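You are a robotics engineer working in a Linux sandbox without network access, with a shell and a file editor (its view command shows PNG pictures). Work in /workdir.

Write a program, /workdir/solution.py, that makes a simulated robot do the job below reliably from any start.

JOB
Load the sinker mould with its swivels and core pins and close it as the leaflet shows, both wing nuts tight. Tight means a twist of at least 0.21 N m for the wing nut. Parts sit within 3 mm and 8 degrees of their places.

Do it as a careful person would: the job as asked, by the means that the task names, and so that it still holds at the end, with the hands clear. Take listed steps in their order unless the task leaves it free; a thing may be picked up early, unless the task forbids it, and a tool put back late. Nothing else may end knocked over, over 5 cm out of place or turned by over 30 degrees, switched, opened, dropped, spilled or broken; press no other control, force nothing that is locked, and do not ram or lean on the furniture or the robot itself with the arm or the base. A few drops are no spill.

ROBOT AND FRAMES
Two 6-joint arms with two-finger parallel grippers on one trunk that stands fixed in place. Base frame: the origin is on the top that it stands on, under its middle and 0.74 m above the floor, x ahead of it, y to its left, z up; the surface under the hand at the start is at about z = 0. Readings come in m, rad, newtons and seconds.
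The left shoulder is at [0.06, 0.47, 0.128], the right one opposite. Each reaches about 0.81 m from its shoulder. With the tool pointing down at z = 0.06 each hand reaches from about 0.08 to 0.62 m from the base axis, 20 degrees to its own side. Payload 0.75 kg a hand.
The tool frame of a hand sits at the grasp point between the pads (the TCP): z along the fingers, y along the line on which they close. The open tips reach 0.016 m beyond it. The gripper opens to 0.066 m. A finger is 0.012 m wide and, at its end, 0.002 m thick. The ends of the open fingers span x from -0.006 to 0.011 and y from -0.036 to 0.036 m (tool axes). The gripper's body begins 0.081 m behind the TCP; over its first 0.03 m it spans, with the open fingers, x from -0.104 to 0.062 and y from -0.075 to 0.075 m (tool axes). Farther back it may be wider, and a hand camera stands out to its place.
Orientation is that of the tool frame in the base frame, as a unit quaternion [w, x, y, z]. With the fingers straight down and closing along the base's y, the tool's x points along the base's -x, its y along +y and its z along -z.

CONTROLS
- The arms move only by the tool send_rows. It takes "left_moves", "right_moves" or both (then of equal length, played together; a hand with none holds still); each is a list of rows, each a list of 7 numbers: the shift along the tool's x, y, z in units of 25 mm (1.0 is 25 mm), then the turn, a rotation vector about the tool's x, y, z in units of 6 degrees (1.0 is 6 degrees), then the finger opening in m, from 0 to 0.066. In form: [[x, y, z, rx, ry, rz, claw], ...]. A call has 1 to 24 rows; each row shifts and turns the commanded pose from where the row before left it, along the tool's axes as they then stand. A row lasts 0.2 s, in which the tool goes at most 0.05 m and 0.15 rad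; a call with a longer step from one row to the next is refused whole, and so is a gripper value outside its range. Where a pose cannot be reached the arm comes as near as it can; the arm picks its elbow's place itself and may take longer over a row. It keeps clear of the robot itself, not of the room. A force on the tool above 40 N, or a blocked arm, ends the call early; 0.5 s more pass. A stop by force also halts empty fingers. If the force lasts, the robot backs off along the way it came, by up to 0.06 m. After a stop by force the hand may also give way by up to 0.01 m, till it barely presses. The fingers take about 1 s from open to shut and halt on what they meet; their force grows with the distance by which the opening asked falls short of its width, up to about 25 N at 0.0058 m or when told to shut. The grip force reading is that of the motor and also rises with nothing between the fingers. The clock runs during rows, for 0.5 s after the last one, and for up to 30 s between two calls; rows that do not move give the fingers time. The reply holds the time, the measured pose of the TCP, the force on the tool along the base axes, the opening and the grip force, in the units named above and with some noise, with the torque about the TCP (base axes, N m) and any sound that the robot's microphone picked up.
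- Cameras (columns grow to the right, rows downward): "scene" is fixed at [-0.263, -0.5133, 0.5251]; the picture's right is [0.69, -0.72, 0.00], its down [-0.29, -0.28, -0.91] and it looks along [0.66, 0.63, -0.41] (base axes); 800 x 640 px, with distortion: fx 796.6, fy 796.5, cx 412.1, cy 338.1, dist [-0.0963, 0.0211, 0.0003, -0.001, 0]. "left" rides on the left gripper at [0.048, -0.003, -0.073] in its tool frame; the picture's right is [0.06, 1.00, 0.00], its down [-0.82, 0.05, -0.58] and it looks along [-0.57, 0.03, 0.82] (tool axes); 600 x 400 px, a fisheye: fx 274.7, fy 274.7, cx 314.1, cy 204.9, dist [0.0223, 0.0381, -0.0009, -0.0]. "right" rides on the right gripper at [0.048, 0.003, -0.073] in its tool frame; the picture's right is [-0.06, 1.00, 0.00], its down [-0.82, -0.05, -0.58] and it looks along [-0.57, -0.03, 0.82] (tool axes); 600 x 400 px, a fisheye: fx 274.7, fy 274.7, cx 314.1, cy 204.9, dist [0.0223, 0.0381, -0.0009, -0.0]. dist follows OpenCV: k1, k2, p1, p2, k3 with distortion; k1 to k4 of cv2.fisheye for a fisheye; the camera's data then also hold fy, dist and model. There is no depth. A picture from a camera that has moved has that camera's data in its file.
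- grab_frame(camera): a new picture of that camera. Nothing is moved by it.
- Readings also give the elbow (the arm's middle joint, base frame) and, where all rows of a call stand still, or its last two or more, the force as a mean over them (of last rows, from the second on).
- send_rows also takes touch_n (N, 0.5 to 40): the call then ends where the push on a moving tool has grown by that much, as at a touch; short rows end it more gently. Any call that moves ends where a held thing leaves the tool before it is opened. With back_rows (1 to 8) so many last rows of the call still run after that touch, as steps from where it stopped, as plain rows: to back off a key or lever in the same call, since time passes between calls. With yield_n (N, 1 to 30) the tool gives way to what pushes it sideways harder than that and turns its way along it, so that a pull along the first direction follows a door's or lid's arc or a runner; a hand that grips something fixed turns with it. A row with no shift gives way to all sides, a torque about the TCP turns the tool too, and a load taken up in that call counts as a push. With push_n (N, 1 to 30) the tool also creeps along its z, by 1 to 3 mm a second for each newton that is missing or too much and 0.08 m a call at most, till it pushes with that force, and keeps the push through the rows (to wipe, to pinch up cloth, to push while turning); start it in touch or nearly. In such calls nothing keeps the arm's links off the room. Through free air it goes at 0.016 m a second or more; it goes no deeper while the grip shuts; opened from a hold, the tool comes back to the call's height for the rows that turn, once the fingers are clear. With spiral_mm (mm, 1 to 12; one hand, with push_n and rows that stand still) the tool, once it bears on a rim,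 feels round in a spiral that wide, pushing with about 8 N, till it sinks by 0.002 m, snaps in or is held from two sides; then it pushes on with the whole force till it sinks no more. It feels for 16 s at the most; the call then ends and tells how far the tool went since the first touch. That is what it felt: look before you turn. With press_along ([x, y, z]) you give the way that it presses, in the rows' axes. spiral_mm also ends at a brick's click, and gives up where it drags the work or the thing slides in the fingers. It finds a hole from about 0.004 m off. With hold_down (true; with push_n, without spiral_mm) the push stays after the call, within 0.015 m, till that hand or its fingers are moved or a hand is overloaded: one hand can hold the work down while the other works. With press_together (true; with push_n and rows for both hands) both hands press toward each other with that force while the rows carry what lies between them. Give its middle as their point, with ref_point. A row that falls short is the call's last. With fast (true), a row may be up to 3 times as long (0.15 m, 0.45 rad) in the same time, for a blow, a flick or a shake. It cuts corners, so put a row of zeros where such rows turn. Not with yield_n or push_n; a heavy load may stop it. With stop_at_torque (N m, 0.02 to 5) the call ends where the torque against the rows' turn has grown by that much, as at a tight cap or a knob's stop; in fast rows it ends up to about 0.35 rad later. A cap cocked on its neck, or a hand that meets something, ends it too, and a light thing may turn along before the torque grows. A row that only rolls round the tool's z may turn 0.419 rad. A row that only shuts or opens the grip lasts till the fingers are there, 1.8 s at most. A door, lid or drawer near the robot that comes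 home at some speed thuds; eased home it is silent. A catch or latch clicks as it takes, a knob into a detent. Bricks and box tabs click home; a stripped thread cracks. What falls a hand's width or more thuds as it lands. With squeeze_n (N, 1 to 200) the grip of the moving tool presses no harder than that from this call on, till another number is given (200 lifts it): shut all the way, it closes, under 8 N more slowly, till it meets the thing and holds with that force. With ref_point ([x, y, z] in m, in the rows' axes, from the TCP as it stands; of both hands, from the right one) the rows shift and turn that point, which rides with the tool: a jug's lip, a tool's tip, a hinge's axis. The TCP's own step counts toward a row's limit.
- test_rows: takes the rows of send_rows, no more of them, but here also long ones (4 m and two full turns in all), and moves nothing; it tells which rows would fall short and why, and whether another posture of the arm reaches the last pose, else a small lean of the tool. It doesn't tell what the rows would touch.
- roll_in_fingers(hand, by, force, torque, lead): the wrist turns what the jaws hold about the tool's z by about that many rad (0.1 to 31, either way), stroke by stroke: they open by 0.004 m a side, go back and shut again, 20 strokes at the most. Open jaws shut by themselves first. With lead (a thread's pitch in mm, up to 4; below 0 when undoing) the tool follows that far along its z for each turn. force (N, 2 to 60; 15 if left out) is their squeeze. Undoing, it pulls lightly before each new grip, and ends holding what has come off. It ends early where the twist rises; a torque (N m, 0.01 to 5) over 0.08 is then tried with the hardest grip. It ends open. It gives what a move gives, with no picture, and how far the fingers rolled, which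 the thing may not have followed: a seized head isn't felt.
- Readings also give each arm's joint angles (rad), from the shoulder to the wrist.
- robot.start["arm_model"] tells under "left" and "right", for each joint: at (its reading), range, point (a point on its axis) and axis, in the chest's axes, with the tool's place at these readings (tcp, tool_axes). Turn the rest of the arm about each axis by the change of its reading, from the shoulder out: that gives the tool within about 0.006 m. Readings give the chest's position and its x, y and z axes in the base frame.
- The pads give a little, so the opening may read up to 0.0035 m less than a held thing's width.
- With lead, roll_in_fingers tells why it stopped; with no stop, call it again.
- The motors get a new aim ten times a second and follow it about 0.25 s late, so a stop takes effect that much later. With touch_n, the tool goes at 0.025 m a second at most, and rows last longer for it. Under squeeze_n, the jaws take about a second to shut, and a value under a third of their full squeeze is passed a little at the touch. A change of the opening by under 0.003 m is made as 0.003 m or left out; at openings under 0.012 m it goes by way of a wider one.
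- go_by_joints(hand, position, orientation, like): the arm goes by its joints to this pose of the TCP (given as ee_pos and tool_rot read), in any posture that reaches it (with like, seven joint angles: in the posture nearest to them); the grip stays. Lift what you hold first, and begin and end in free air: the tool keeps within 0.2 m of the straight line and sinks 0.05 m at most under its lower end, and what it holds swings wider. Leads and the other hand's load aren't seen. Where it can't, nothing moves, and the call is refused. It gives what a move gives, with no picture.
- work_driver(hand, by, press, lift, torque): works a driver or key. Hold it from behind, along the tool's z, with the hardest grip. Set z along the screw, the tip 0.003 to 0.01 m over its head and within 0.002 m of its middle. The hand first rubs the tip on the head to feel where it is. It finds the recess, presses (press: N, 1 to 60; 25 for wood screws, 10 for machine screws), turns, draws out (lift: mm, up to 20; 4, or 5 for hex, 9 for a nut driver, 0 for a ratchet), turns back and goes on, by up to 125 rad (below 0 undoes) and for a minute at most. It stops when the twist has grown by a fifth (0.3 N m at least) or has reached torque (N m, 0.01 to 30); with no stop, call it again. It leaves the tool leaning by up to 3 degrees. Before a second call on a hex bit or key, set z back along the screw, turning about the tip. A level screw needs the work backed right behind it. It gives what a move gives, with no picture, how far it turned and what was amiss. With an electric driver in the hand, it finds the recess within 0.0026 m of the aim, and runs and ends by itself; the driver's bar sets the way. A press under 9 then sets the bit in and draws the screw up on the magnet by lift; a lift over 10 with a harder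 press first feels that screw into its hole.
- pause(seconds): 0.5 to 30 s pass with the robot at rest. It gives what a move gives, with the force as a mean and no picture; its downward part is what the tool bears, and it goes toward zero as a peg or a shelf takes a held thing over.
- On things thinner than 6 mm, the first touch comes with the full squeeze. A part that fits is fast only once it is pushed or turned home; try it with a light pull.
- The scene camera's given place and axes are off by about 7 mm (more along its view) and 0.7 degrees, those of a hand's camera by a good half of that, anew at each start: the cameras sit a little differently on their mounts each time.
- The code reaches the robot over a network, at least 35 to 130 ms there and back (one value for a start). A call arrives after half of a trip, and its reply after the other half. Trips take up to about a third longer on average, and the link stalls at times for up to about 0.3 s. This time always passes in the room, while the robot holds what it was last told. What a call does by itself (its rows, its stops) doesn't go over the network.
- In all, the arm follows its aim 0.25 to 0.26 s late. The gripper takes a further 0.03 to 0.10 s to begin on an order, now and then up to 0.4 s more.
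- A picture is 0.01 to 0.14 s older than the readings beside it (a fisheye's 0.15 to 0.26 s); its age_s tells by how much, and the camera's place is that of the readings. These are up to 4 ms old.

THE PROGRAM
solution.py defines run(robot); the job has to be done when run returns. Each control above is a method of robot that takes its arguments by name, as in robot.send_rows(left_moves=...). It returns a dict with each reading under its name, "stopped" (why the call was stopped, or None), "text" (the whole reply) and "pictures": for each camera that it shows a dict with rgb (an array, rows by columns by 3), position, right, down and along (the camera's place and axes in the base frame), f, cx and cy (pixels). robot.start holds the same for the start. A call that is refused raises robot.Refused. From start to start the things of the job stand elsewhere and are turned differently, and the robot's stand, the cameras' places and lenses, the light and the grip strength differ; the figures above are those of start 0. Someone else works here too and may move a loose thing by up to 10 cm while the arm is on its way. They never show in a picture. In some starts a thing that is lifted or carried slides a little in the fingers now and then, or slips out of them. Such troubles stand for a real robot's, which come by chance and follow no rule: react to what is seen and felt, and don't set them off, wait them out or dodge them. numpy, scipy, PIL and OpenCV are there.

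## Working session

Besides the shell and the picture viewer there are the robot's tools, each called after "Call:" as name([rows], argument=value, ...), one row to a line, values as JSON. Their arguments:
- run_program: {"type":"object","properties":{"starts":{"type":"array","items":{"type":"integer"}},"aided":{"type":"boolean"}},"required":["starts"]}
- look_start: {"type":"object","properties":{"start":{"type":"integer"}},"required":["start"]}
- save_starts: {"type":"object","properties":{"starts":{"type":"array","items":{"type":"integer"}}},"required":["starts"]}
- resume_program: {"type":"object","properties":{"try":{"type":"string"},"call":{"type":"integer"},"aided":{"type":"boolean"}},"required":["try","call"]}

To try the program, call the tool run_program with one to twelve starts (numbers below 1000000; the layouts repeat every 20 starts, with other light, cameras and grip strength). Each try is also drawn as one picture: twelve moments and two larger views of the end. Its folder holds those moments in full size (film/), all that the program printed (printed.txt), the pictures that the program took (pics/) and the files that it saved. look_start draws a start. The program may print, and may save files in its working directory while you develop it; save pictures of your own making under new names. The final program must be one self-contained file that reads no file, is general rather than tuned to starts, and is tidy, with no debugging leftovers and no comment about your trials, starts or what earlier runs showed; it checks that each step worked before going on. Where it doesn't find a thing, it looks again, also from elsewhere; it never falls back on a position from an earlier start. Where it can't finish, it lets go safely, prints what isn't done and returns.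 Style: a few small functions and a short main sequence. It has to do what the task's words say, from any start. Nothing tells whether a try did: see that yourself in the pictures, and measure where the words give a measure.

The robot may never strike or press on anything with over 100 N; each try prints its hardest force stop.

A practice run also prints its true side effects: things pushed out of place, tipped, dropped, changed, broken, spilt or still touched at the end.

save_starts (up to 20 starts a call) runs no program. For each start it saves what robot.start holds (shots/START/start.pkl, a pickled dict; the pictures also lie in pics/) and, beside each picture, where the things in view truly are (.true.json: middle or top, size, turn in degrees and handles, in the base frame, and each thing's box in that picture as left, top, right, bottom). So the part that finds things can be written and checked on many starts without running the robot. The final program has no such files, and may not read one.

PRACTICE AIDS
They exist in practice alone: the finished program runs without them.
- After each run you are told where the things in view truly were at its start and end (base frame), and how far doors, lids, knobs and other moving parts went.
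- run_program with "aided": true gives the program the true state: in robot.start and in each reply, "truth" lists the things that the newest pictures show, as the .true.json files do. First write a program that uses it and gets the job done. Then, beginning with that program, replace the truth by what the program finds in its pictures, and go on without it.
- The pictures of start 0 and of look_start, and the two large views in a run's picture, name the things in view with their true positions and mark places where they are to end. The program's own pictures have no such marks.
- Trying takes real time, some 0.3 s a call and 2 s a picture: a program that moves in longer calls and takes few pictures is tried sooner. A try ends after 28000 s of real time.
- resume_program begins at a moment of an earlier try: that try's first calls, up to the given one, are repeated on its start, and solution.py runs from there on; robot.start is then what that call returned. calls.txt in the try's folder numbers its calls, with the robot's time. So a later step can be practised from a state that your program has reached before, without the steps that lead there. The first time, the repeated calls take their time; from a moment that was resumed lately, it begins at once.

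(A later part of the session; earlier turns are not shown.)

```bash
cd /workdir && cat src/65_sight.py src/67_search.py src/70_moves.py; cat dev/dbg.py dev/t2.py
```

```text
# ------------------------------------------------------------- finding parts

def refit(shape, T, pictures, frame, sigma, others=(), start=None):
    """Refines a pose T in pictures; sigma is its doubt along and about the axes of frame."""
    moved = frame if start is None else start @ inv(T) @ frame
    for reaches in ((4, 3), (2, 1.5, 1.5)):
        views = []
        for picture in pictures:
            points, tangents = visible_edges(picture, [(shape, moved @ inv(frame) @ T)],
                                             list(others) + picture.fingers, picture.frame)
            views.append((picture, apply(inv(moved), points), tangents @ moved[:3, :3]))
        moved, share, _ = fit_edges(views, moved, sigma, reaches, prior=frame)
    change = inv(T) @ moved @ inv(frame) @ T
    return T @ change @ twist(np.r_[0, 0, 0, -shape.axis * (shape.axis @ untwist(change)[3:])]), share


def rate(shape, T, pictures, motions, others=(), blur=1.5):
    """How well the shape suits the pictures after each of several small motions from T."""
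    scores, count = np.zeros(len(motions)), 0
    for picture in pictures:
        points, tangents = visible_edges(picture, [(shape, T)], list(others) + picture.fingers, picture.frame)
        some = np.random.default_rng(0).permutation(len(points))[:100]
        if len(some) > 5:
            scores += len(some) * edge_score(picture, points[some], tangents[some], motions, blur, picture.frame)
            count += len(some)
    return scores / (count + 10)


def scan(shape, T, pictures, frame, spans, others=()):
    """The pose on a grid around T that suits the pictures best; spans are mm along and degrees about frame's axes."""
    lever = np.linalg.norm(apply(inv(frame) @ T, shape.points), axis=1).mean()
    spans, steps = np.r_[spans[:3], np.radians(spans[3:])], np.r_[1, 1, 1, np.full(3, 1 / lever)]
    grid = np.stack(np.meshgrid(*[np.arange(-n, n + 1) for n in spans // steps]), -1).reshape(-1, 6) * steps
    motions = frame @ twists(grid) @ inv(frame)
    scores = rate(shape, T, pictures, motions, others) * (1 - 0.05 * np.linalg.norm(grid / (spans + 1e-9), axis=1))
    return motions[scores.argmax()] @ T


def find_part(cell, part, pictures, rise=0.0):
    """Refines the pose of a part that lies about where it is thought to, or up to rise mm higher."""
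    shape, others = part.kind.shape, cell.things(part)
    T = shift(z=rise / 2) @ part.pose
    spans = (1, 1, rise / 2, 0, 0, 0) if rise > 5 else (4, 4, 0, 0, 0, 0 if abs(shape.axis[2]) else 8)
    T = scan(shape, T, pictures, pose(T[:3, 3]), spans, others)
    part.pose, share = refit(shape, T, pictures, pose(T[:3, 3]), (2, 2, 0.6, 1.5, 1.5, 5), others)
    return share


def see_held(cell, arm, picture):
    """Refines where the part sits in the fingers; its distance from the camera is kept unless it has slid."""
    shape, T, others = arm.part.kind.shape, picture.tool @ arm.held, cell.things()
    ray = unit((PAD - arm.gauge.mount[:3, 3]) * (1, 0, 1))
    frame = picture.tool @ pose(PAD, np.c_[np.cross(Y, ray), Y, ray])
    start = scan(shape, T, [picture], frame, (4, 0, 0, 0, 13, 0), others)
    found, share = refit(shape, T, [picture], frame, (1.5, 0.4, 0.15, 3, 4, 3), others, start)
    if difference(found @ inv(T) @ frame, frame)[0] > 1.5:
        found, share = refit(shape, T, [picture], frame, (3, 0.4, 1.5, 3, 8, 3), others, found)
    arm.held = inv(picture.tool) @ found
    return share


def oddness(cell, picture):
    """For each pixel, how much the edges round it run all ways without a known thing to explain them."""
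    gx, gy = (g / picture.light[..., None] for g in picture.gradient(1.2))
    things = cell.things()
    weight = (picture.clear & ~picture.cover(things[3:] + cell.obstacles, 2)) / (0.002 + (gx ** 2 + gy ** 2).sum(2))
    weight *= 1 - 0.5 * picture.cover(things[1:3], 2)
    xx, xy, yy = (cv2.GaussianBlur((a * b).sum(2) * weight, (0, 0), 6) for a, b in ((gx, gx), (gx, gy), (gy, gy)))
    return (xx + yy) / 2 - np.hypot((xx - yy) / 2, xy)


def oddities(cell, pictures, terrain):
    """The places where the pictures show something unknown, the plainest first."""
    spots, places = [], []
    for picture in pictures:
        odd = oddness(cell, picture)
        for row, column in zip(*np.nonzero((odd >= cv2.dilate(odd, np.ones((19, 19)))) & (odd > 0.08))):
            ray = picture.camera[:3, 3] + np.arange(40, 400)[:, None] * picture.rays([column, row])
            met = ray[ray[:, 2] < terrain.height(ray) + 6]
            if len(met) and np.all(np.abs(met[0, :2]) < (240, 460)):
                spots.append((odd[row, column], met[0]))
    for _, place in sorted(spots, key=lambda spot: -spot[0]):
        if all(np.linalg.norm(place - other) > 14 for other in places):
            places.append(place)
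    return places


def recognise(cell, kind, place, pictures, terrain, attitudes):
    """The share of edges and the pose with which a part of this kind near place suits the pictures best."""
    shape, outline, guesses = kind.shape, np.vstack(kind.shape.skins), []
    offsets = np.array([(x, y, 0) for x in np.arange(-12, 13, 2.0) for y in np.arange(-12, 13, 2.0)])
    for T in attitudes:
        T = pose(place - apply(T, kind.landmark)) @ T
        points = apply(T, outline) + offsets[:, None]
        drops = (points[..., 2] - terrain.height(points)).min(1)
        motions = twists(np.c_[offsets - np.outer(drops, Z), 0 * offsets])
        scores = rate(shape, T, pictures, motions, blur=2.0)
        guesses.append((scores.max(), motions[scores.argmax()] @ T))
    fits = []
    for _, T in sorted(guesses, key=lambda guess: -guess[0])[:5]:
        for _ in range(2):
            T, share = refit(shape, T, pictures, pose(apply(T, kind.landmark)), (3, 3, 1.5, 6, 6, 10), cell.things())
        fits.append((share, T))
    return max(fits, key=lambda fit: fit[0])


STATIONS = [(x, y) for k, y in enumerate((-340, -140, 60, 260)) for x in (-90, 30, 150)[::(-1) ** k]]
TUMBLED = twists(np.c_[np.zeros((1500, 3)), Rotation.random(1500, random_state=0).as_rotvec()])


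def showing(pictures, place):
    """The two nearest of the pictures that show a place."""
    some = [p for p in pictures if sample(cv2.erode(p.clear, np.ones((11, 11))), p.project(place[None]))[0]]
    return sorted(some, key=lambda p: np.linalg.norm(p.camera[:3, 3] - place))[:2]


def identify(cell, parts, place, terrain, tumbled):
    """Takes a close look at a place, and gives what lies there to one of the missing parts, if it is one."""
    pictures, kinds = cell.inspect(place, 45, 2), {part.kind: part for part in parts if part.pose is None}
    finds = [(*recognise(cell, kind, place, pictures, terrain, TUMBLED if tumbled else kind.lying()), part)
             for kind, part in kinds.items() if pictures]
    share, T, part = max(finds, key=lambda find: find[0], default=(0, None, None))
    if share > 0.6:
        part.pose = T


def search(cell, parts, near=None):
    """Finds the parts whose places are not known: first near one place, then all over the table, twice."""
    rounds = [[(x + d, y + d, BOARD_TOP) for x, y in STATIONS] for d in (0, -40)]
    if near is not None:
        rounds.insert(0, [(near[0] + x, near[1] + y, BOARD_TOP) for x, y in ((-45, -45), (45, 45))])
    for stations in rounds:
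        pictures = [picture for station in stations for picture in cell.inspect(station, 130)]
        terrain = cell.terrain()
        places = oddities(cell, pictures, terrain)
        for tumbled, some in ((False, places[:25]), (True, places[:8])):
            for place in some:
                kinds = {part.kind for part in parts if part.pose is None}
                known = [apply(part.pose, part.kind.landmark) for part in cell.parts if part.pose is not None]
                if np.linalg.norm(known - place, axis=1).min() < 12:
                    continue
                if tumbled or any(recognise(cell, kind, place, showing(pictures, place), terrain, kind.lying())[0] > 0.52
                                  for kind in kinds):
                    identify(cell, parts, place, terrain, tumbled)
                if all(part.pose is not None for part in parts):
                    return
    raise Trouble(f"a {next(part for part in parts if part.pose is None).kind.name} is not to be seen")


# --------------------------------------------------------------------- moves

SEEN = 0.4      # the share of a part's edges that shows it to be there


def aside(cell, arm, tool, opening):
    """A pose back from tool and to one side, for a second view of what lies there."""
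    poses = np.array([tool @ shift(x, 40 * side, -50) for x in (0, -15, 15) for side in SIDES])
    return poses[np.argmin(strain(arm, poses, opening, cell.terrain(), 0))]


def lose(part):
    part.last_seen, part.pose = part.pose[:3, 3], None
    raise Trouble(f"the {part.kind.name} is not where it was")


def pick(cell, arm, part, grasp, width):
    cell.use(arm)
    cell.travel(arm, aside(cell, arm, part.pose @ grasp, width + 9), width + 9)
    pictures = [cell.look(arm)]
    if find_part(cell, part, pictures) < SEEN:
        lose(part)
    arm.glide(shift(z=35) @ part.pose @ grasp, 0.4)
    arm.glide(shift(z=20) @ part.pose @ grasp)
    pictures.append(cell.look(arm))
    if find_part(cell, part, pictures) < SEEN:
        lose(part)
    arm.run_in(shift(z=4) @ part.pose @ grasp, PAD, 1.5)
    arm.sink(shift(z=0.3) @ part.pose @ grasp, PAD)
    arm.grip(0)
    if not max(width - 6, 1) < arm.opening < width + 2:
        raise Trouble(f"the {part.kind.name} is not in the fingers")
    held = inv(arm.tool) @ part.pose
    arm.part, arm.held, arm.span = part, shift(y=-apply(held, apply(grasp, PAD))[1]) @ held, arm.opening
    arm.lift(30)
    check_hold(cell, arm)


def check_hold(cell, arm):
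    if not arm.holds:
        raise Trouble(f"the {arm.part.kind.name} has slipped out of the fingers")
    see_held(cell, arm, cell.look(arm))


def lower(arm, goal, entry):
    """Lowers the held part to goal, which it can first meet entry mm higher; gives by how much it stays above."""
    target = goal @ inv(arm.held)
    bottom = apply(goal, np.vstack(arm.part.kind.shape.skins))[:, 2].min()
    point = apply(inv(target), np.r_[goal[:2, 3], bottom])
    arm.run_in(shift(z=entry + 1.5) @ target, point, 0.7)
    arm.sink(shift(z=max(entry - 6, 0.3)) @ target, point)
    if entry > 6 and -arm.miss(target, point)[2] < entry - 3.5:
        arm.sink(shift(z=1) @ target, point, 4)
    return -arm.miss(target, point)[2]


def put(cell, arm, goal, entry, within):
    """Brings the held part to within so many mm above goal, trying a little to each side if it is held up."""
    cell.travel(arm, shift(z=entry + 25) @ goal @ inv(arm.held))
    check_hold(cell, arm)
    for nudge in ((0, 0), (0, 0), (0.8, 0), (-0.8, 0), (0, 0.8), (0, -0.8), (1.6, 0), (-1.6, 0)):
        arm.glide(shift(z=entry + 13) @ goal @ inv(arm.held))
        check_hold(cell, arm)
        if lower(arm, pose(arm.tool[:3, :2] @ nudge * (1, 1, 0)) @ goal, entry) < within:
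            return
    raise Trouble(f"the {arm.part.kind.name} does not go in")


def let_go(cell, arm, rest, rise):
    """Opens the fingers and looks where the part has come to lie."""
    part, arm.part.pose = arm.part, rest
    arm.grip(arm.span + 8.5)
    arm.part, tool = None, arm.tool
    arm.lift(25 + rise / 2)
    pictures = [cell.look(arm)]
    arm.glide(shift(z=10) @ aside(cell, arm, tool, arm.opening), 0.4)
    pictures.append(cell.look(arm))
    if find_part(cell, part, pictures, rise) < SEEN:
        lose(part)


def is_seated(part):
    distance, degrees = part.kind.mismatch(part.pose, part.goal)
    return distance < 2.3 and degrees < 6


def carry(cell, part):
    """Takes a part one stage nearer to its goal."""
    route, kind = Route(cell.arms, part, cell.terrain(part)), part.kind
    arm, part.pose, grasp, width = route.first_grasp(part.pose)
    pick(cell, arm, part, grasp, width)
    end, rest, final = route.destination(arm, True)
    if final:
        put(cell, arm, end, kind.entry, np.clip(kind.entry - 6, 1.5, 8))
        let_go(cell, arm, rest, 8 if kind.entry > 6 else 0)
        part.fitted = is_seated(part)
    else:
        put(cell, arm, end, 0, np.inf)
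        let_go(cell, arm, rest, 0)
    if part.fitted:
        part.pose = pose(np.r_[part.pose[:2, 3], part.goal[2, 3]])


def recover(cell):
    """Gets the working hand free and empty after a trouble."""
    arm = cell.active
    part = arm.part
    if part and arm.holds:
        arm.lift(max(100 - apply(arm.tool, PAD)[2], 10))
        check_hold(cell, arm)
        end, rest, _ = Route(cell.arms, part, cell.terrain(part)).destination(arm, False)
        put(cell, arm, end, 0, np.inf)
        let_go(cell, arm, rest, 0)
    else:
        if part:
            part.last_seen, part.pose, arm.part = apply(arm.tool, PAD), None, None
        arm.grip(max(arm.opening + 8, arm.asked))
        arm.lift(30)


def fit(cell, part):
    """Gets one part into its place, making good what goes wrong on the way."""
    troubles = []
    for _ in range(14):
        try:
            if troubles and troubles[-1]:
                recover(cell)
            if part.pose is None:
                search(cell, [part], part.last_seen)
            troubles.append(None)
            carry(cell, part)
        except Trouble as trouble:
            troubles.append(trouble)
        if part.fitted:
            return
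    raise Trouble(next((t for t in troubles[::-1] if t), f"the {part.kind.name} does not stay in its place"))
import pickle,time,os,sys,traceback
np.set_printoptions(precision=2,suppress=True,linewidth=200)
_LOG=open('log.txt','w'); _N=[0]; _DRAW=[True]; _PICS=[]; _T0=time.time()
def LOG(*a):
    print('%4d'%_N[0],*a,file=_LOG,flush=True)
def P6(T):
    v=untwist(T); return '[%.2f %.2f %.2f | %.1f %.1f %.1f]'%(*v[:3],*np.degrees(v[3:]))
class Counted:
    def __init__(s,r): s.r=r; s.start=r.start; s.Refused=r.Refused
    def __getattr__(s,n):
        def f(**k):
            _N[0]+=1
            out=getattr(s.r,n)(**k)
            if out.get('stopped'): LOG('STOPPED',n,out['stopped'][:300].replace('\n',' '))
            t=out.get('text','')
            if 'sound' in t or 'hear' in t: LOG('SOUND',[l for l in t.split('\n') if 'sound' in l or 'hear' in l])
            if 'truth' in out: s.truth=out['truth']
            return out
        return f
def _wrap(owner,name,after):
    f=getattr(owner,name) if not isinstance(owner,dict) else owner[name]
    def g(*a,**k):
        r=f(*a,**k); after(r,*a,**k); return r
    if isinstance(owner,dict): owner[name]=g
    else: setattr(owner,name,g)
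def _draw(pic,things,others,color):
    if not hasattr(pic,'im'):
        pic.im=cv2.resize((255*(pic.rgb[...,::-1]/255.)**0.8).astype(np.uint8),None,fx=2,fy=2,interpolation=cv2.INTER_CUBIC); pic.n=_N[0]
    P,_=visible_edges(pic,things,others,pic.frame)
    if len(P):
        for u in (pic.project(P)+0.5)*2-0.5: cv2.circle(pic.im,(int(u[0]*16),int(u[1]*16)),10,color,-1,cv2.LINE_AA,4)
    cv2.imwrite('o%04d.jpg'%pic.n,pic.im,[1,88])
def _look(pic,cell,arm,*a,**k):
    LOG('look',arm.side,'share %.2f'%pic.share,'tip',apply(arm.tool,PAD),'open %.1f'%arm.opening,'F',np.array(arm.reply[arm.side+'_ft_force']))
    _draw(pic,cell.things(),pic.fingers+([(arm.part.kind.shape,arm.tool@arm.held)] if arm.part else []),(0,255,0))
    pickle.dump(dict(camera=pic.camera,tool=pic.tool,opening=arm.opening,side=arm.side,mount=arm.gauge.mount,reading=arm.reading,held=arm.held if arm.part else None,
        part=cell.parts.index(arm.part) if arm.part else None,poses=[p.pose for p in cell.parts]),open('v%04d.pkl'%_N[0],'wb'))
_wrap(Cell,'look',_look)
def _refit(r,shape,T,pictures,frame,*a,**k):
    if not _DRAW[0]: return
    LOG('  refit','%.2f'%r[1],'d',P6(inv(frame)@r[0]@inv(T)@frame),'at',r[0][:3,3],'tilt %.1f %.1f'%(angle(r[0][:3,2],Z),90-angle(r[0][:3,0],Z)))
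    _draw(pictures[-1],[(shape,r[0])],pictures[-1].fingers,(255,0,255))
_wrap(globals(),'refit',_refit)
_wrap(globals(),'scan',lambda r,shape,T,pictures,frame,*a,**k:difference(r,T)>(0.1,0.1) and LOG('  scan',P6(inv(frame)@r@inv(T)@frame)))
def _miss(tag):
    def f(r,arm,tool,*a,**k):
        p=a[0] if tag=='sink' else PAD; LOG('   ',tag,'z %.1f'%apply(tool,p)[2],'miss',apply(arm.tool,p)-apply(tool,p),'rot',np.degrees(untwist(arm.tool@inv(tool))[3:]).round(1),'Fz',arm.reply[arm.side+'_ft_force'][2],r if r is not None else '')
    return f
_wrap(Arm,'glide',_miss('glide')); _wrap(Arm,'sink',_miss('sink'))
_wrap(Arm,'grip',lambda r,arm,*a,**k:LOG('    grip',a,'-> %.1f'%arm.opening,'force',arm.reply[arm.side+'_grasp_force']))
_wrap(Cell,'get_bearings',lambda r,c,arm:LOG('bearings',arm.side,'%.2f'%r,P6(arm.gauge.stand@inv(arm.shoulder)),P6(inv(MOUNTS[arm.side])@arm.gauge.mount)))
_wrap(Route,'first_grasp',lambda r,route,*a:LOG('=== plan',route.kind.name,r[0].side,'w %.0f'%r[3],'tilt %.0f'%angle((r[1]@r[2])[:3,2],-Z),'q',r[0].joints_for(r[1]@r[2]).round(1)))
_wrap(Route,'destination',lambda r,route,arm,*a:LOG('  = dest',r[0][:3,3],r[2],'part tilt %.0f'%angle(r[0][:3,2],Z),'tilt %.0f'%angle((r[0]@inv(arm.held))[:3,2],-Z),'q',arm.joints_for(r[0]@inv(arm.held)).round(1)))
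_wrap(globals(),'lower',lambda r,arm,goal,entry:LOG('  PECK',arm.part.kind.name,'entry',entry,'left %.1f'%r))
_wrap(globals(),'is_seated',lambda r,part:LOG('SEATED' if r else 'NOTSEATED',part.kind.name,part.pose[:3,3]-part.goal[:3,3],'%.1f deg'%part.kind.mismatch(part.pose,part.goal)[1]))
_rec=recognise
def recognise(cell,kind,place,pictures,terrain,att):
    _DRAW[0]=False; r=_rec(cell,kind,place,pictures,terrain,att); _DRAW[0]=True
    LOG(' recog',kind.name,place.round(),len(pictures),len(att),'%.2f'%r[0],r[1][:3,3].round(1),'tilt %.0f'%angle(r[1][:3,2],Z))
    if r[0]>0.5 and pictures: _draw(pictures[-1],[(kind.shape,r[1])],pictures[-1].fingers,(255,0,255))
    return r
def _tinit(s,*a): Exception.__init__(s,*a); LOG('TROUBLE',*a)
Trouble.__init__=_tinit
def save_state(cell,tag=''):
    def arm(a): return dict(gauge=a.gauge.__dict__,aim=a.aim,asked=a.asked,held=a.held,span=a.span,part=cell.parts.index(a.part) if a.part else None,reading=a.reading,opening=a.opening,shoulder=a.shoulder,side=a.side)
    pickle.dump(dict(arms=[arm(a) for a in cell.arms],active=cell.arms.index(cell.active),parts=[(p.pose,p.fitted,p.last_seen) for p in cell.parts]),open('s%04d.pkl'%_N[0],'wb')); LOG('STATE',tag)
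def load_state(robot,f):
    d=pickle.load(open(f,'rb')); _N[0]=int(f[-8:-4]); old=robot.start
    robot.start=pickle.load(open('/workdir/shots/1/start.pkl','rb')); cell=Cell(robot); robot.start=old
    for p,(T,ok,l) in zip(cell.parts,d['parts']): p.pose,p.fitted,p.last_seen=T,ok,l
    for a,s in zip(cell.arms,d['arms']):
        a.gauge.__dict__.update(s.pop('gauge')); a.__dict__.update(s); a.part=None if s['part'] is None else cell.parts[s['part']]
    cell.active=cell.arms[d['active']]; return cell
def guarded(f):
    def run(robot):
        try: f(Counted(robot))
        except Exception:
            LOG(traceback.format_exc()); print(traceback.format_exc()[-300:])
        print('calls',_N[0],'time %d'%(time.time()-_T0),'cpu %d'%time.process_time())
    return run
@guarded
def run(robot):
    cell=Cell(robot)
    for a in cell.arms: cell.get_bearings(a)
    search(cell,cell.parts[10:]); save_state(cell,'found')
    for i in WHICH:
        fit(cell,cell.parts[i]); save_state(cell,i)
```

```bash
cd /workdir && grep -n "STATE" runs/022_start2/log.txt | head; awk '/STATE found/{f=1} f' runs/022_start2/log.txt | cut -c1-150 | head -110
```

```text
41:  65 STATE found
  65 STATE found
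  65 === plan dowel left w 8 tilt 0 q [-0.4  0.4  0.1  0.   1.1  0.1]
  68 look left share 0.85 tip [ 75.96 252.92  96.29] open 17.2 F [-7.3  5.1 -1. ]
  68   scan [-0.00 -1.00 0.00 | 0.0 0.0 0.0]
  68   refit 0.81 d [-0.10 0.78 -0.07 | -0.3 -0.0 0.0] at [ 84.9  289.78  34.43] tilt 0.3 0.2
  69     glide z 77.4 miss [-0.72 -0.57 -0.48] rot [0.1 0.1 0.3] Fz -0.2 
  70     glide z 62.4 miss [-1.07 -1.06  1.45] rot [-0.1  0.1 -0.1] Fz 3.7 
  71 look left share 0.87 tip [ 83.85 288.36  64.16] open 17.2 F [ 0.  -0.9  3.7]
  71   refit 0.86 d [0.12 0.02 -0.06 | -0.1 -0.0 0.0] at [ 85.03 289.8   34.37] tilt 0.4 0.3
  72     glide z 51.9 miss [-1.37 -1.18  1.18] rot [ 0.   0.1 -0. ] Fz 3.3 
  75     sink z 46.4 miss [-0.68 -0.02  0.19] rot [-0.   0.1  0.1] Fz 3.1 True
  76     sink z 42.7 miss [-0.62  0.62  0.16] rot [0.2 0.4 0.1] Fz 1.9 True
  77     grip (0,) -> 6.7 force 33.0
  78     glide z 72.9 miss [-1.11 -0.11 -0.99] rot [0.  0.1 0.1] Fz -4.9 
  79 look left share 0.85 tip [ 83.91 290.14  71.89] open 6.7 F [-0.2 -0.7 -4.9]
  79   scan [4.00 -0.00 0.00 | 0.0 4.2 -0.0]
  79   refit 0.47 d [4.55 0.06 -0.38 | 0.4 4.7 -0.2] at [ 79.57 292.56  61.61] tilt 4.7 -4.6
  79   refit 0.47 d [4.76 0.01 0.23 | 0.2 4.5 -0.1] at [ 79.67 292.48  60.96] tilt 4.5 -4.4
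  79   = dest [-115.     0.    31.3] False part tilt 0 tilt 4 q [-1.2  0.6 -0.2  0.   1.2 -0.1]
  81 look left share 0.70 tip [-110.59   -2.24   76.79] open 6.7 F [0.2 2.4 1.6]
  81   scan [-4.00 0.00 0.00 | -0.0 -7.7 0.0]
  81   refit 0.80 d [-4.97 0.03 -0.45 | -0.2 -5.0 0.1] at [-109.99   -3.17   68.28] tilt 5.9 5.9
  81   refit 0.87 d [-5.06 0.08 0.34 | -0.1 -4.6 0.1] at [-109.75   -3.52   67.69] tilt 5.5 5.5
  82     glide z 53.5 miss [0.78 0.64 2.38] rot [-0.4 -0.3  0.2] Fz 0.7 
  83 look left share 0.70 tip [-114.55    0.76   55.85] open 6.7 F [-2.8  7.5  0.7]
  83   refit 0.80 d [-0.05 0.05 0.00 | 0.1 0.2 -0.1] at [-114.06    0.16   46.68] tilt 0.4 0.4
  84     glide z 47.5 miss [0.94 1.21 1.33] rot [0.1 0.1 0.1] Fz 1.6 
  88     sink z 19.5 miss [-0.72 -0.55 -0.28] rot [-0.1 -0.1 -0.1] Fz 3.1 True
  89     glide z 53.0 miss [-1.29  0.19 -0.57] rot [-0.1 -0.1 -0.2] Fz -5.1 
  90     glide z 47.5 miss [-0.4  -1.46  3.75] rot [-0.5 -0.3  0. ] Fz 3.2 
  94     sink z 19.5 miss [-0.48 -0.55  0.04] rot [-0.5 -0.3 -0. ] Fz 1.9 True
  95     sink z 18.3 miss [-0.25 -0.74 -0.56] rot [-0.5 -0.3 -0. ] Fz 6.1 True
  95   PECK dowel entry 0 left -0.3
  96     grip (15.2,) -> 15.8 force 0.1
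  97     glide z 64.6 miss [-0.63  0.82 -0.42] rot [0.2 0.1 0.1] Fz -5.4 
  98 look left share 0.71 tip [-115.07    1.78   64.2 ] open 15.8 F [-0.8  0.2 -5.4]
  99     glide z 99.6 miss [-0.98  1.03  1.38] rot [-0.3 -0.1 -0.2] Fz -2.3 
 100 look left share 0.81 tip [-73.48   9.52 100.91] open 15.8 F [-6.2 11.6 -2.3]
 100   scan [-1.00 -0.00 0.00 | 0.0 0.0 0.0]
 100   refit 0.79 d [0.41 -0.50 -0.12 | -0.0 -0.3 0.0] at [-115.59   -0.5    31.18] tilt 0.3 0.2
 100 === plan dowel right w 8 tilt 0 q [ 1.2  0.6 -0.4 -0.   1.3 -0.1]
 103 look right share 0.82 tip [-152.6     5.26   95.82] open 17.0 F [ -2.7 -11.6  -1.9]
 103   refit 0.91 d [0.11 0.14 0.02 | 0.2 0.0 0.0] at [-115.47   -0.37   31.2 ] tilt 0.4 0.2
 104     glide z 74.2 miss [-1.7   1.05  4.01] rot [ 0.3 -0.2  0. ] Fz 1.8 
 105     glide z 59.2 miss [-1.91  0.16  0.33] rot [-0.5  0.   0. ] Fz 1.5 
 106 look right share 0.84 tip [-117.37   -0.02   59.77] open 17.0 F [-1.7 -1.8  1.5]
 106   refit 0.84 d [-0.13 0.01 0.19 | -0.0 -0.2 -0.0] at [-115.6    -0.35   31.39] tilt 0.6 0.3
 107     glide z 48.9 miss [-1.06  1.7   4.7 ] rot [0.4 0.  0.2] Fz 1.7 
 112     sink z 43.4 miss [-0.46 -0.17 -0.71] rot [ 0.4 -0.2  0.1] Fz 3.4 True
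 114     sink z 39.7 miss [-0.06  0.06 -0.21] rot [ 0.5 -0.3 -0.1] Fz 3.1 True
 115     grip (0,) -> 6.7 force 32.9
 116     glide z 68.3 miss [0.29 0.74 0.24] rot [ 0.2 -0.  -0.2] Fz -4.6 
 117 look right share 0.82 tip [-115.92   -0.44   67.84] open 6.7 F [ 0.   1.9 -4.6]
 117   refit 0.74 d [-0.05 -0.05 0.00 | 0.1 -0.3 -0.0] at [-115.51    0.63   60.96] tilt 0.8 0.6
 117   = dest [ 67.  -98.   37.7] True part tilt 0 tilt 0 q [ 0.8  0.7 -0.5  0.   1.3  0.5]
 119 look right share 0.81 tip [ 67.31 -95.13  94.96] open 6.7 F [0.8 0.8 3.6]
 119   scan [-4.00 0.00 0.00 | -0.0 12.7 0.0]
 119   refit 0.19 d [-2.44 0.07 0.28 | -0.4 6.3 0.2] at [ 69.86 -94.29  88.97] tilt 5.3 -5.2
 119   refit 0.40 d [-1.75 0.04 -0.14 | -0.2 5.6 0.1] at [ 69.19 -94.53  89.  ] tilt 4.5 -4.4
 120     glide z 70.1 miss [ 1.87 -0.18 -0.45] rot [ 0.3  0.1 -0.2] Fz -0.3 
 121 look right share 0.85 tip [ 66.52 -98.78  69.27] open 6.7 F [10.9 10.8 -0.3]
 121   scan [-2.00 0.00 0.00 | -0.0 8.4 0.0]
 121   refit 0.40 d [-0.94 -0.04 0.08 | 0.8 4.8 -0.5] at [ 69.21 -98.2   63.75] tilt 4.9 -4.8
 122     glide z 63.6 miss [ 1.88 -0.78  0.02] rot [ 0.   0.3 -0.2] Fz -1.1 
 128     sink z 39.5 miss [-0.93  0.51  0.31] rot [ 0.4 -0.   0.1] Fz 0.1 True
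 129     glide z 69.1 miss [-0.38 -0.02 -2.59] rot [-0.1  0.1 -0.1] Fz -4.1 
 130     glide z 63.6 miss [0.16 0.92 3.  ] rot [ 0.2 -0.1  0.1] Fz 1.9 
 136     sink z 39.5 miss [-0.77 -0.19 -1.5 ] rot [ 0.4 -0.1  0.1] Fz 2.7 True
 137     glide z 69.1 miss [-0.18 -0.74 -3.89] rot [-0.2  0.1 -0.1] Fz -4.8 
 138     glide z 63.6 miss [0.98 1.27 1.79] rot [ 0.4 -0.1  0.1] Fz 0.4 
 140     sink z 39.5 miss [-0.93 -0.65  0.2 ] rot [ 0.3 -0.   0.2] Fz 0.0 True
 141     glide z 69.1 miss [ 0.02 -0.52 -2.39] rot [-0.1  0.1 -0.1] Fz -4.8 
 142     glide z 63.6 miss [ 0.31 -0.2   1.51] rot [0.  0.1 0.1] Fz 1.3 
 148     sink z 39.5 miss [-0.28 -0.38 -1.3 ] rot [ 0.4 -0.1  0.1] Fz 3.8 True
 150     sink z 32.0 miss [-0.11  0.02  5.71] rot [ 0.4 -0.3  0.1] Fz 10.4 False
 150   PECK dowel entry 13.6 left 13.3
 151     glide z 69.6 miss [ 0.09 -0.32 -2.08] rot [-0.1  0.3 -0.2] Fz -4.4 
 152 look right share 0.80 tip [ 64.35 -99.22  67.53] open 6.7 F [-0.7 -0.9 -4.4]
 152   scan [3.00 0.00 0.00 | -0.0 8.3 0.0]
 152   refit 0.46 d [3.02 -0.09 -0.46 | -0.7 7.9 0.7] at [ 64.16 -99.3   60.33] tilt 8.2 -8.1
 152   refit 0.57 d [3.12 -0.05 -1.35 | -1.4 11.2 1.4] at [ 63.19 -99.42  60.83] tilt 11.6 -11.4
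 153     glide z 65.1 miss [ 1.71 -1.36 -0.01] rot [ 0.1  0.3 -0.1] Fz -1.9 
 160     sink z 39.5 miss [-0.96  0.52 -0.81] rot [ 0.6 -0.2  0.1] Fz 1.3 True
 161     glide z 70.6 miss [-1.08  0.95 -3.01] rot [ 0.2  0.3 -0. ] Fz -4.9 
 162     glide z 65.1 miss [0.32 1.35 2.78] rot [ 0.2 -0.2  0.3] Fz 2.8 
 167     sink z 39.5 miss [-0.47  1.23 -0.11] rot [ 0.6 -0.2  0.1] Fz 2.6 True
 168     glide z 70.6 miss [-0.76  0.55 -2.92] rot [0.2 0.2 0.1] Fz -6.0 
 169     glide z 65.1 miss [0.08 1.92 3.78] rot [0.5 0.  0.1] Fz 2.1 
 174     sink z 39.5 miss [ 0.19  0.29 -0.11] rot [ 0.5 -0.3 -0.1] Fz 2.6 True
 177     sink z 32.0 miss [0.98 0.54 4.79] rot [ 0.8 -0.7 -0.1] Fz 8.7 False
 177   PECK dowel entry 13.6 left 12.4
 178     glide z 71.1 miss [ 0.04  0.53 -0.52] rot [ 0.1  0.2 -0.2] Fz -5.6 
 179 look right share 0.81 tip [ 66.82 -97.44  70.2 ] open 6.7 F [-1.1 -0.9 -5.6]
 179   scan [-4.00 0.00 0.00 | -0.0 -8.5 0.0]
 179   refit 0.74 d [-4.33 0.14 -0.62 | 0.6 -8.3 -0.5] at [ 70.16 -96.57  67.22] tilt 8.3 8.3
 179   refit 0.77 d [-4.37 0.10 -0.07 | 0.8 -8.3 -0.7] at [ 70.61 -96.52  66.91] tilt 8.3 8.3
 180     glide z 62.1 miss [-0.11  0.7   0.33] rot [ 0.1 -0.   0.1] Fz -0.6 
 184     sink z 39.5 miss [0.64 1.47 0.25] rot [ 0.3 -0.1  0.2] Fz 6.9 True
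 185     glide z 67.6 miss [-0.04  0.7  -0.68] rot [0.1 0.1 0.1] Fz -5.1 
 186     glide z 62.1 miss [-0.45  1.04  2.52] rot [0.3 0.1 0.2] Fz 2.3 
 191     sink z 39.5 miss [ 0.25 -0.58 -0.36] rot [ 0.3 -0.3 -0.2] Fz 3.7 True
 193     sink z 32.0 miss [ 0.6  -0.51  6.34] rot [ 0.4 -0.4 -0.2] Fz 9.7 False
 193   PECK dowel entry 13.6 left 13.9
 194     glide z 68.1 miss [-0.38  0.3  -2.36] rot [ 0.   0.2 -0.4] Fz -3.9 
 195 look right share 0.82 tip [ 63.19 -98.35  65.88] open 6.7 F [-1.8 -1.  -3.9]
 195   scan [4.00 0.00 0.00 | -0.0 8.4 0.0]
 195   refit 0.53 d [4.21 0.03 -0.54 | 1.2 7.2 -1.1] at [ 62.59 -98.61  59.26] tilt 7.6 -7.4
 195   refit 0.69 d [4.22 -0.05 -0.56 | 0.8 7.4 -0.7] at [ 62.57 -98.66  59.26] tilt 7.7 -7.6
 196     glide z 65.0 miss [ 0.37 -1.96  0.15] rot [ 0.   0.2 -0.2] Fz -0.3 
 198     sink z 39.5 miss [0.18 0.27 6.05] rot [ 0.4 -0.1 -0.2] Fz -0.1 False
```

```bash
cd /workdir && cat dev/mont.py && cd runs/022_start2 && python3 ../../dev/mont.py -x 450,250,850,650 -c 4 -s 1 o0079.jpg o0081.jpg o0083.jpg o0117.jpg o0119.jpg o0121.jpg o0152.jpg o0179.jpg
```

```text
import sys,glob,os
from PIL import Image,ImageDraw
def mont(files,out,cols=3,scale=1.0,crop=None,rot=False):
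    ims=[]
    for f in files:
        im=Image.open(f).convert('RGB')
        if crop: im=im.crop(crop)
        if rot: im=im.rotate(180)
        im=im.resize((int(im.width*scale),int(im.height*scale)),Image.BICUBIC)
        ImageDraw.Draw(im).text((3,3),os.path.basename(f),fill=(255,255,0)); ims.append(im)
    w=max(i.width for i in ims);h=max(i.height for i in ims)
    W=Image.new('RGB',(w*min(cols,len(ims)),h*((len(ims)+cols-1)//cols)))
    for i,im in enumerate(ims): W.paste(im,((i%cols)*w,(i//cols)*h))
    W.save(out)
if __name__=='__main__':
    import argparse
    a=argparse.ArgumentParser();a.add_argument('f',nargs='+');a.add_argument('-o',default='/tmp/a.png');a.add_argument('-c',type=int,default=3);a.add_argument('-s',type=float,default=1);a.add_argument('-x');a.add_argument('-r',action='store_true')
    a=a.parse_args();mont(a.f,a.o,a.c,a.s,tuple(map(int,a.x.split(','))) if a.x else None,a.r)
```

View /tmp/a.png

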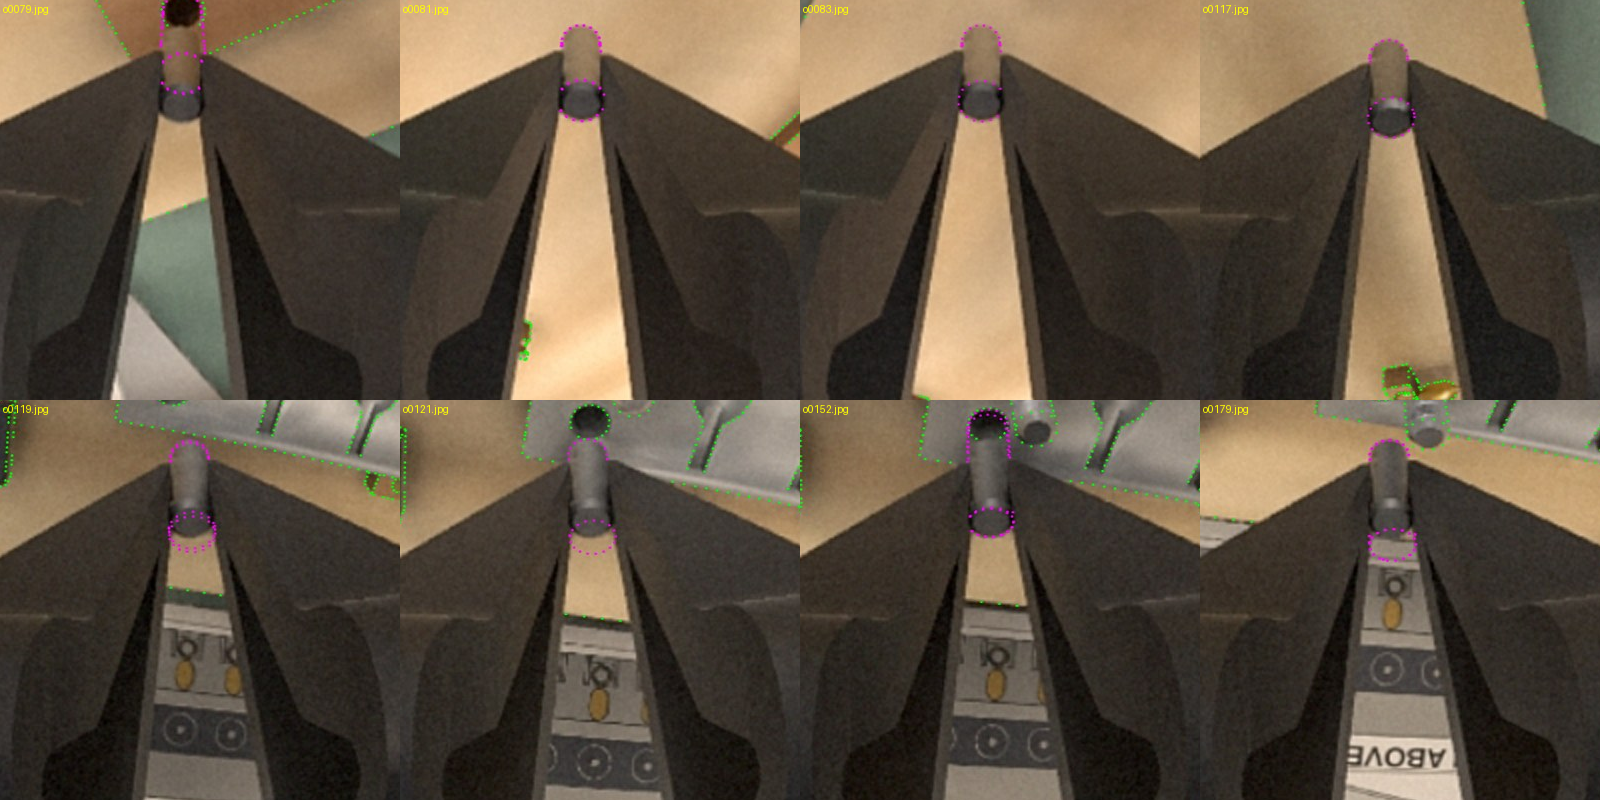

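```bash
cd /workdir && for s in 0 2 6 7 8 13; do echo "== $s"; grep -E "PECK|SEATED|TROUBLE" runs/020_start$s/log.txt | awk '{ if ($2=="PECK") printf "%s ", $NF; else {printf "| %s %s %s %s %s %s %s\n", $1,$2,$3,$4,$5,$6,$7} }' | cut -c1-140; done
```

```text
== 0
| 223 TROUBLE 0 the dowel does not
| 305 TROUBLE 2 the left hand does
| 476 TROUBLE 6 the left hand does
| 562 TROUBLE 9 the sprue plate cannot
== 2
| 456 TROUBLE 9 the sprue plate cannot
== 6
== 7
| 356 TROUBLE 5 the core pin is
| 430 TROUBLE 6 the right hand does
| 539 TROUBLE 9 the sprue plate cannot
== 8
== 13
| 226 TROUBLE 1 the left hand does
| 309 TROUBLE 3 a place is out
```

```bash
cd /workdir && for s in 2 6 8; do echo "== $s"; grep -vE "look|refit|glide|scan|grip|sink" runs/020_start$s/log.txt | cut -c1-110 | head -42; done; cat runs/020_start8/printed.txt | tail -30 | cut -c1-200
```

```text
== 2
  10 bearings left 0.80 [-362.36 2.38 -0.59 | -0.0 0.1 -0.4] [-0.43 -0.29 -1.88 | -0.5 0.1 -0.1]
  20 bearings right 0.84 [-355.77 -5.63 -0.06 | -0.0 0.0 -0.6] [-2.27 -0.94 -3.78 | 0.0 -0.1 -0.1]
  38 === plan dowel inf left tilt 40 q [-0.6  0.1  0.6  1.1  0.4 -1.6]
  38 === plan dowel 1.21 left tilt 0 q [-0.4  0.4  0.1  0.   1.1  0.1]
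  55   = dest [-75.    0.   31.3] False tilt 2 q [-1.1  0.7 -0.5  0.   1.4 -0.1]
  78 === plan dowel 0.25 right tilt 1 q [ 1.1  0.7 -0.5  0.   1.4  0.1]
  78 === plan dowel 0.25 right tilt 1 q [ 1.1  0.7 -0.5  0.   1.4  0.1]
  95   = dest [ 67.  -98.   37.7] True tilt 5 q [ 0.8  0.6 -0.4 -0.1  1.3  0.9]
 124 DONE 0 dowel [-0.81 0.27 1.21 | 0.8 1.2 0.0]
 124 === plan dowel 0.18 left tilt 5 q [-0.3  0.4  0.1 -0.   1.2 -0.1]
 124 === plan dowel 0.18 left tilt 5 q [-0.3  0.4  0.1 -0.   1.2 -0.1]
 142   = dest [67.  98.  37.7] True tilt 4 q [-0.8  0.7 -0.5 -0.   1.4 -0.7]
 178 DONE 1 dowel [-2.11 0.59 2.03 | -0.2 1.2 0.0]
 178 === plan swivel 0.45 left tilt 0 q [-0.9  0.2  0.4  0.   1.  -0.9]
 178 === plan swivel 0.45 left tilt 0 q [-0.9  0.2  0.4  0.   1.  -0.9]
 194   = dest [11.7 14.  36.5] True tilt 1 q [-1.   0.8 -0.7 -0.   1.5 -0.9]
 211 DONE 2 swivel [-0.30 -0.69 0.70 | -0.9 -0.5 -0.8]
 211 === plan swivel 0.15 left tilt 0 q [-0.9  0.1  0.5  0.   0.9 -0.8]
 211 === plan swivel 0.15 left tilt 0 q [-0.9  0.1  0.5  0.   0.9 -0.8]
 228   = dest [11.7 42.  36.5] True tilt 0 q [-0.9  0.7 -0.5  0.   1.3 -0.9]
 243 DONE 3 swivel [-0.83 0.49 1.04 | -0.0 -2.1 0.5]
 243 === plan swivel 0.47 left tilt 0 q [-0.8  0.   0.6  0.   0.9 -0.8]
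 243 === plan swivel 0.47 left tilt 0 q [-0.8  0.   0.6  0.   0.9 -0.8]
 258   = dest [11.7 70.  36.5] True tilt 1 q [-0.9  0.6 -0.3 -0.   1.2  2.3]
 275 DONE 4 swivel [-0.94 -0.28 0.72 | -0.3 -0.9 -0.7]
 275 === plan core pin 0.33 right tilt 0 q [ 1.   0.2  0.4 -0.   1.   1. ]
 275 === plan core pin 0.33 right tilt 0 q [ 1.   0.2  0.4 -0.   1.   1. ]
 294   = dest [  8.8 -14.   37.5] True tilt 12 q [ 1.   0.6 -0.4 -0.   1.1  1. ]
 321 DONE 5 core pin [-1.53 0.03 -1.01 | 0.0 -1.7 0.2]
 321 === plan core pin 0.07 right tilt 0 q [ 0.9  0.1  0.5 -0.   0.9  0.9]
 321 === plan core pin 0.07 right tilt 0 q [ 0.9  0.1  0.5 -0.   0.9  0.9]
 337   = dest [  8.8 -42.   37.5] True tilt 6 q [ 1.   0.7 -0.4 -0.1  1.3  1. ]
 368 DONE 6 core pin [-1.06 -0.09 -0.91 | 0.0 -1.4 0.2]
 368 === plan core pin 0.30 right tilt 0 q [ 0.9  0.   0.7 -0.   0.9 -2.3]
 368 === plan core pin 0.30 right tilt 0 q [ 0.9  0.   0.7 -0.   0.9 -2.3]
 385   = dest [  8.8 -70.   37.5] True tilt 7 q [ 0.9  0.7 -0.4  0.1  1.4 -2.3]
 403 DONE 7 core pin [2.17 0.02 -0.82 | -0.0 -0.5 0.8]
 403 === plan upper half 0.38 left tilt 20 q [-0.5  0.1  0.5 -0.2  0.6  0.4]
 403 === plan upper half 0.38 left tilt 20 q [-0.5  0.1  0.5 -0.2  0.6  0.4]
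 421   = dest [42.  0. 38.] True tilt 17 q [-0.9  0.7 -0.6  0.   1.1 -0.1]
 456 DONE 8 upper half [0.74 -0.64 32.97 | 0.9 3.5 -0.9]
 456 === plan sprue plate inf left tilt 40 q [-1.   1.3 -1.4 -0.4  1.1  0.7]
== 6
  10 bearings left 0.82 [-361.77 -11.00 -0.64 | 0.0 -0.0 -0.0] [3.52 1.89 -4.51 | -0.2 0.3 0.1]
  20 bearings right 0.82 [-358.09 -11.11 -0.60 | 0.1 0.1 -0.1] [1.51 -2.57 -2.66 | -0.0 -0.4 0.5]
  38 === plan dowel 4.08 left tilt 40 q [-0.6  0.7 -0.3  0.4  1.7 -2.5]
  38 === plan dowel 1.24 left tilt 0 q [-0.4  0.3  0.1  0.   1.1  0.1]
  55   = dest [-115.   -50.    31.3] False tilt 3 q [-1.2  0.7 -0.5 -0.   1.3  0.1]
  83 === plan dowel 0.24 right tilt 2 q [ 1.2  0.5 -0.1  0.   1.2  0.1]
  83 === plan dowel 0.24 right tilt 2 q [ 1.2  0.5 -0.1  0.   1.2  0.1]
 100   = dest [ 67.  -98.   37.7] True tilt 2 q [ 0.8  0.7 -0.5  0.   1.4  0.5]
 136 DONE 0 dowel [-0.61 -0.40 1.03 | 0.9 -0.0 -0.0]
 136 === plan dowel 0.12 left tilt 5 q [-0.3  0.4  0.1 -0.   1.2 -0.1]
 136 === plan dowel 0.12 left tilt 5 q [-0.3  0.4  0.1 -0.   1.2 -0.1]
 153   = dest [67.  98.  37.7] True tilt 1 q [-0.8  0.6 -0.4  0.   1.3 -0.3]
 212 DONE 1 dowel [-1.05 0.62 0.38 | -0.2 -1.2 -0.0]
 212 === plan swivel 0.33 left tilt 0 q [-0.9  0.2  0.4 -0.   1.  -0.9]
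 212 === plan swivel 0.33 left tilt 0 q [-0.9  0.2  0.4 -0.   1.  -0.9]
 228   = dest [11.7 14.  36.5] True tilt 1 q [-1.   0.8 -0.6  0.   1.4 -1. ]
 243 DONE 2 swivel [-0.12 0.09 0.95 | -0.7 -1.3 0.0]
 243 === plan swivel 0.15 left tilt 0 q [-0.8  0.1  0.5 -0.   0.9 -0.9]
 243 === plan swivel 0.15 left tilt 0 q [-0.8  0.1  0.5 -0.   0.9 -0.9]
 259   = dest [11.7 42.  36.5] True tilt 2 q [-0.9  0.7 -0.4  0.   1.3 -0.9]
 286 DONE 3 swivel [-0.16 -0.15 0.79 | -0.6 -2.1 -0.2]
 286 === plan swivel 0.47 left tilt 0 q [-0.8  0.   0.7 -0.   0.9 -0.8]
 286 === plan swivel 0.47 left tilt 0 q [-0.8  0.   0.7 -0.   0.9 -0.8]
 303   = dest [11.7 70.  36.5] True tilt 1 q [-0.9  0.6 -0.2  0.   1.2  2.2]
 320 DONE 4 swivel [-0.23 0.06 0.82 | -1.2 0.4 0.8]
 320 === plan core pin 0.33 right tilt 0 q [1.  0.2 0.3 0.  1.  1. ]
 320 === plan core pin 0.33 right tilt 0 q [1.  0.2 0.3 0.  1.  1. ]
 338   = dest [  8.8 -14.   37.5] True tilt 12 q [ 1.   0.7 -0.4 -0.   1.1  1. ]
 353 DONE 5 core pin [-0.24 -0.06 -1.08 | 0.0 -0.7 -0.0]
 353 === plan core pin 0.14 right tilt 0 q [0.9 0.1 0.5 0.  1.  0.9]
 353 === plan core pin 0.14 right tilt 0 q [0.9 0.1 0.5 0.  1.  0.9]
 370   = dest [  8.8 -42.   37.5] True tilt 8 q [ 1.   0.7 -0.4 -0.1  1.2  1. ]
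 384 DONE 6 core pin [-2.32 -0.11 -1.20 | 0.0 -1.8 -0.2]
 384 === plan core pin 0.31 right tilt 0 q [ 0.9  0.   0.6  0.   0.9 -2.3]
 384 === plan core pin 0.31 right tilt 0 q [ 0.9  0.   0.6  0.   0.9 -2.3]
 400   = dest [  8.8 -70.   37.5] True tilt 7 q [ 0.9  0.7 -0.5  0.1  1.4 -2.3]
 432 DONE 7 core pin [1.23 0.22 -0.96 | -0.0 -0.5 -0.3]
 432 === plan upper half 0.38 left tilt 20 q [-0.5  0.1  0.6 -0.2  0.6  0.4]
 432 === plan upper half 0.38 left tilt 20 q [-0.5  0.1  0.6 -0.2  0.6  0.4]
 451   = dest [42.  0. 38.] True tilt 18 q [-0.9  0.7 -0.5  0.   1.1 -0.1]
 474 DONE 8 upper half [0.25 -0.27 -0.09 | -0.3 -0.8 0.1]
 474 === plan sprue plate 0.95 right tilt 10 q [ 0.6  0.6 -0.2 -0.1  1.3 -0.9]
== 8
  10 bearings left 0.80 [-356.82 -9.97 -0.22 | -0.0 0.0 0.2] [-0.86 2.03 -5.81 | 0.2 0.1 -0.1]
  20 bearings right 0.82 [-358.34 -6.30 -0.36 | 0.0 0.0 -0.1] [-0.75 3.04 -6.12 | 0.1 -0.1 0.5]
  38 === plan dowel 4.17 left tilt 40 q [-0.6  0.7 -0.3  0.4  1.7 -2.5]
  38 === plan dowel 1.21 left tilt 0 q [-0.4  0.3  0.1  0.   1.1  0.1]
  55   = dest [-75.    0.   31.3] False tilt 3 q [-1.1  0.7 -0.4  0.   1.4 -0.1]
  79 === plan dowel 0.24 right tilt 1 q [ 1.1  0.7 -0.5  0.   1.4  0.1]
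  79 === plan dowel 0.24 right tilt 1 q [ 1.1  0.7 -0.5  0.   1.4  0.1]
  96   = dest [ 67.  -98.   37.7] True tilt 1 q [ 0.8  0.7 -0.5  0.   1.4  0.8]
 175 DONE 0 dowel [-0.76 0.56 0.76 | -0.2 0.4 0.0]
 175 === plan dowel 0.12 left tilt 5 q [-0.3  0.3  0.1 -0.   1.2 -0.1]
 175 === plan dowel 0.12 left tilt 5 q [-0.3  0.3  0.1 -0.   1.2 -0.1]
 192   = dest [67.  98.  37.7] True tilt 6 q [-0.8  0.7 -0.5 -0.1  1.4 -0.8]
 227 DONE 1 dowel [-1.12 0.90 3.87 | 0.7 0.5 -0.0]
 227 === plan swivel 0.32 left tilt 0 q [-0.9  0.2  0.4  0.   1.  -0.9]
 227 === plan swivel 0.32 left tilt 0 q [-0.9  0.2  0.4  0.   1.  -0.9]
 244   = dest [11.7 14.  36.5] True tilt 1 q [-1.   0.8 -0.6  0.   1.4 -1. ]
 270 DONE 2 swivel [0.39 0.25 0.71 | 0.2 -2.3 -0.5]
 270 === plan swivel 0.15 left tilt 0 q [-0.9  0.1  0.5 -0.   0.9 -0.9]
 270 === plan swivel 0.15 left tilt 0 q [-0.9  0.1  0.5 -0.   0.9 -0.9]
 285   = dest [11.7 42.  36.5] True tilt 1 q [-0.9  0.7 -0.4 -0.   1.3 -0.9]
 300 DONE 3 swivel [0.14 0.34 0.66 | -0.0 -1.7 -0.1]
 300 === plan swivel 0.47 left tilt 0 q [-0.8  0.   0.7 -0.   0.9 -0.8]
 300 === plan swivel 0.47 left tilt 0 q [-0.8  0.   0.7 -0.   0.9 -0.8]
 316   = dest [11.7 70.  36.5] True tilt 2 q [-0.9  0.6 -0.2  0.   1.2  2.2]
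 348 DONE 4 swivel [1.53 -0.25 1.05 | 0.4 -1.7 0.4]
 348 === plan core pin 0.33 right tilt 0 q [1.  0.2 0.4 0.  1.  1. ]
 348 === plan core pin 0.33 right tilt 0 q [1.  0.2 0.4 0.  1.  1. ]
 366   = dest [  8.8 -14.   37.5] True tilt 11 q [ 1.   0.7 -0.4  0.1  1.1  0.9]
 395 DONE 5 core pin [-2.75 0.00 -0.69 | 0.0 -3.5 -0.4]
 395 === plan core pin 0.09 right tilt 0 q [0.9 0.1 0.5 0.  0.9 0.9]
 395 === plan core pin 0.09 right tilt 0 q [0.9 0.1 0.5 0.  0.9 0.9]
 412   = dest [  8.8 -42.   37.5] True tilt 2 q [ 1.   0.7 -0.5 -0.   1.3  1. ]
 444 DONE 6 core pin [-2.36 0.27 -1.31 | 0.0 -1.6 -0.6]
 444 === plan core pin 0.31 right tilt 0 q [ 0.9  0.   0.6  0.   0.9 -2.3]
 444 === plan core pin 0.31 right tilt 0 q [ 0.9  0.   0.6  0.   0.9 -2.3]
 472   = dest [  8.8 -70.   37.5] True tilt 5 q [ 0.9  0.7 -0.4  0.1  1.3 -2.3]
 499 DONE 7 core pin [0.99 -0.43 -0.68 | 0.0 0.1 0.2]
 499 === plan upper half 0.38 left tilt 20 q [-0.5  0.1  0.6 -0.2  0.6  0.4]
 499 === plan upper half 0.38 left tilt 20 q [-0.5  0.1  0.6 -0.2  0.6  0.4]
 517   = dest [42.  0. 38.] True tilt 18 q [-0.9  0.7 -0.5  0.   1.  -0.1]
 540 DONE 8 upper half [0.52 -0.19 -0.57 | -0.5 -0.8 -0.4]
 540 === plan sprue plate 0.78 right tilt 20 q [0.3 0.4 0.2 0.4 0.9 1.7]
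calls 594 time 836 cpu 38
```

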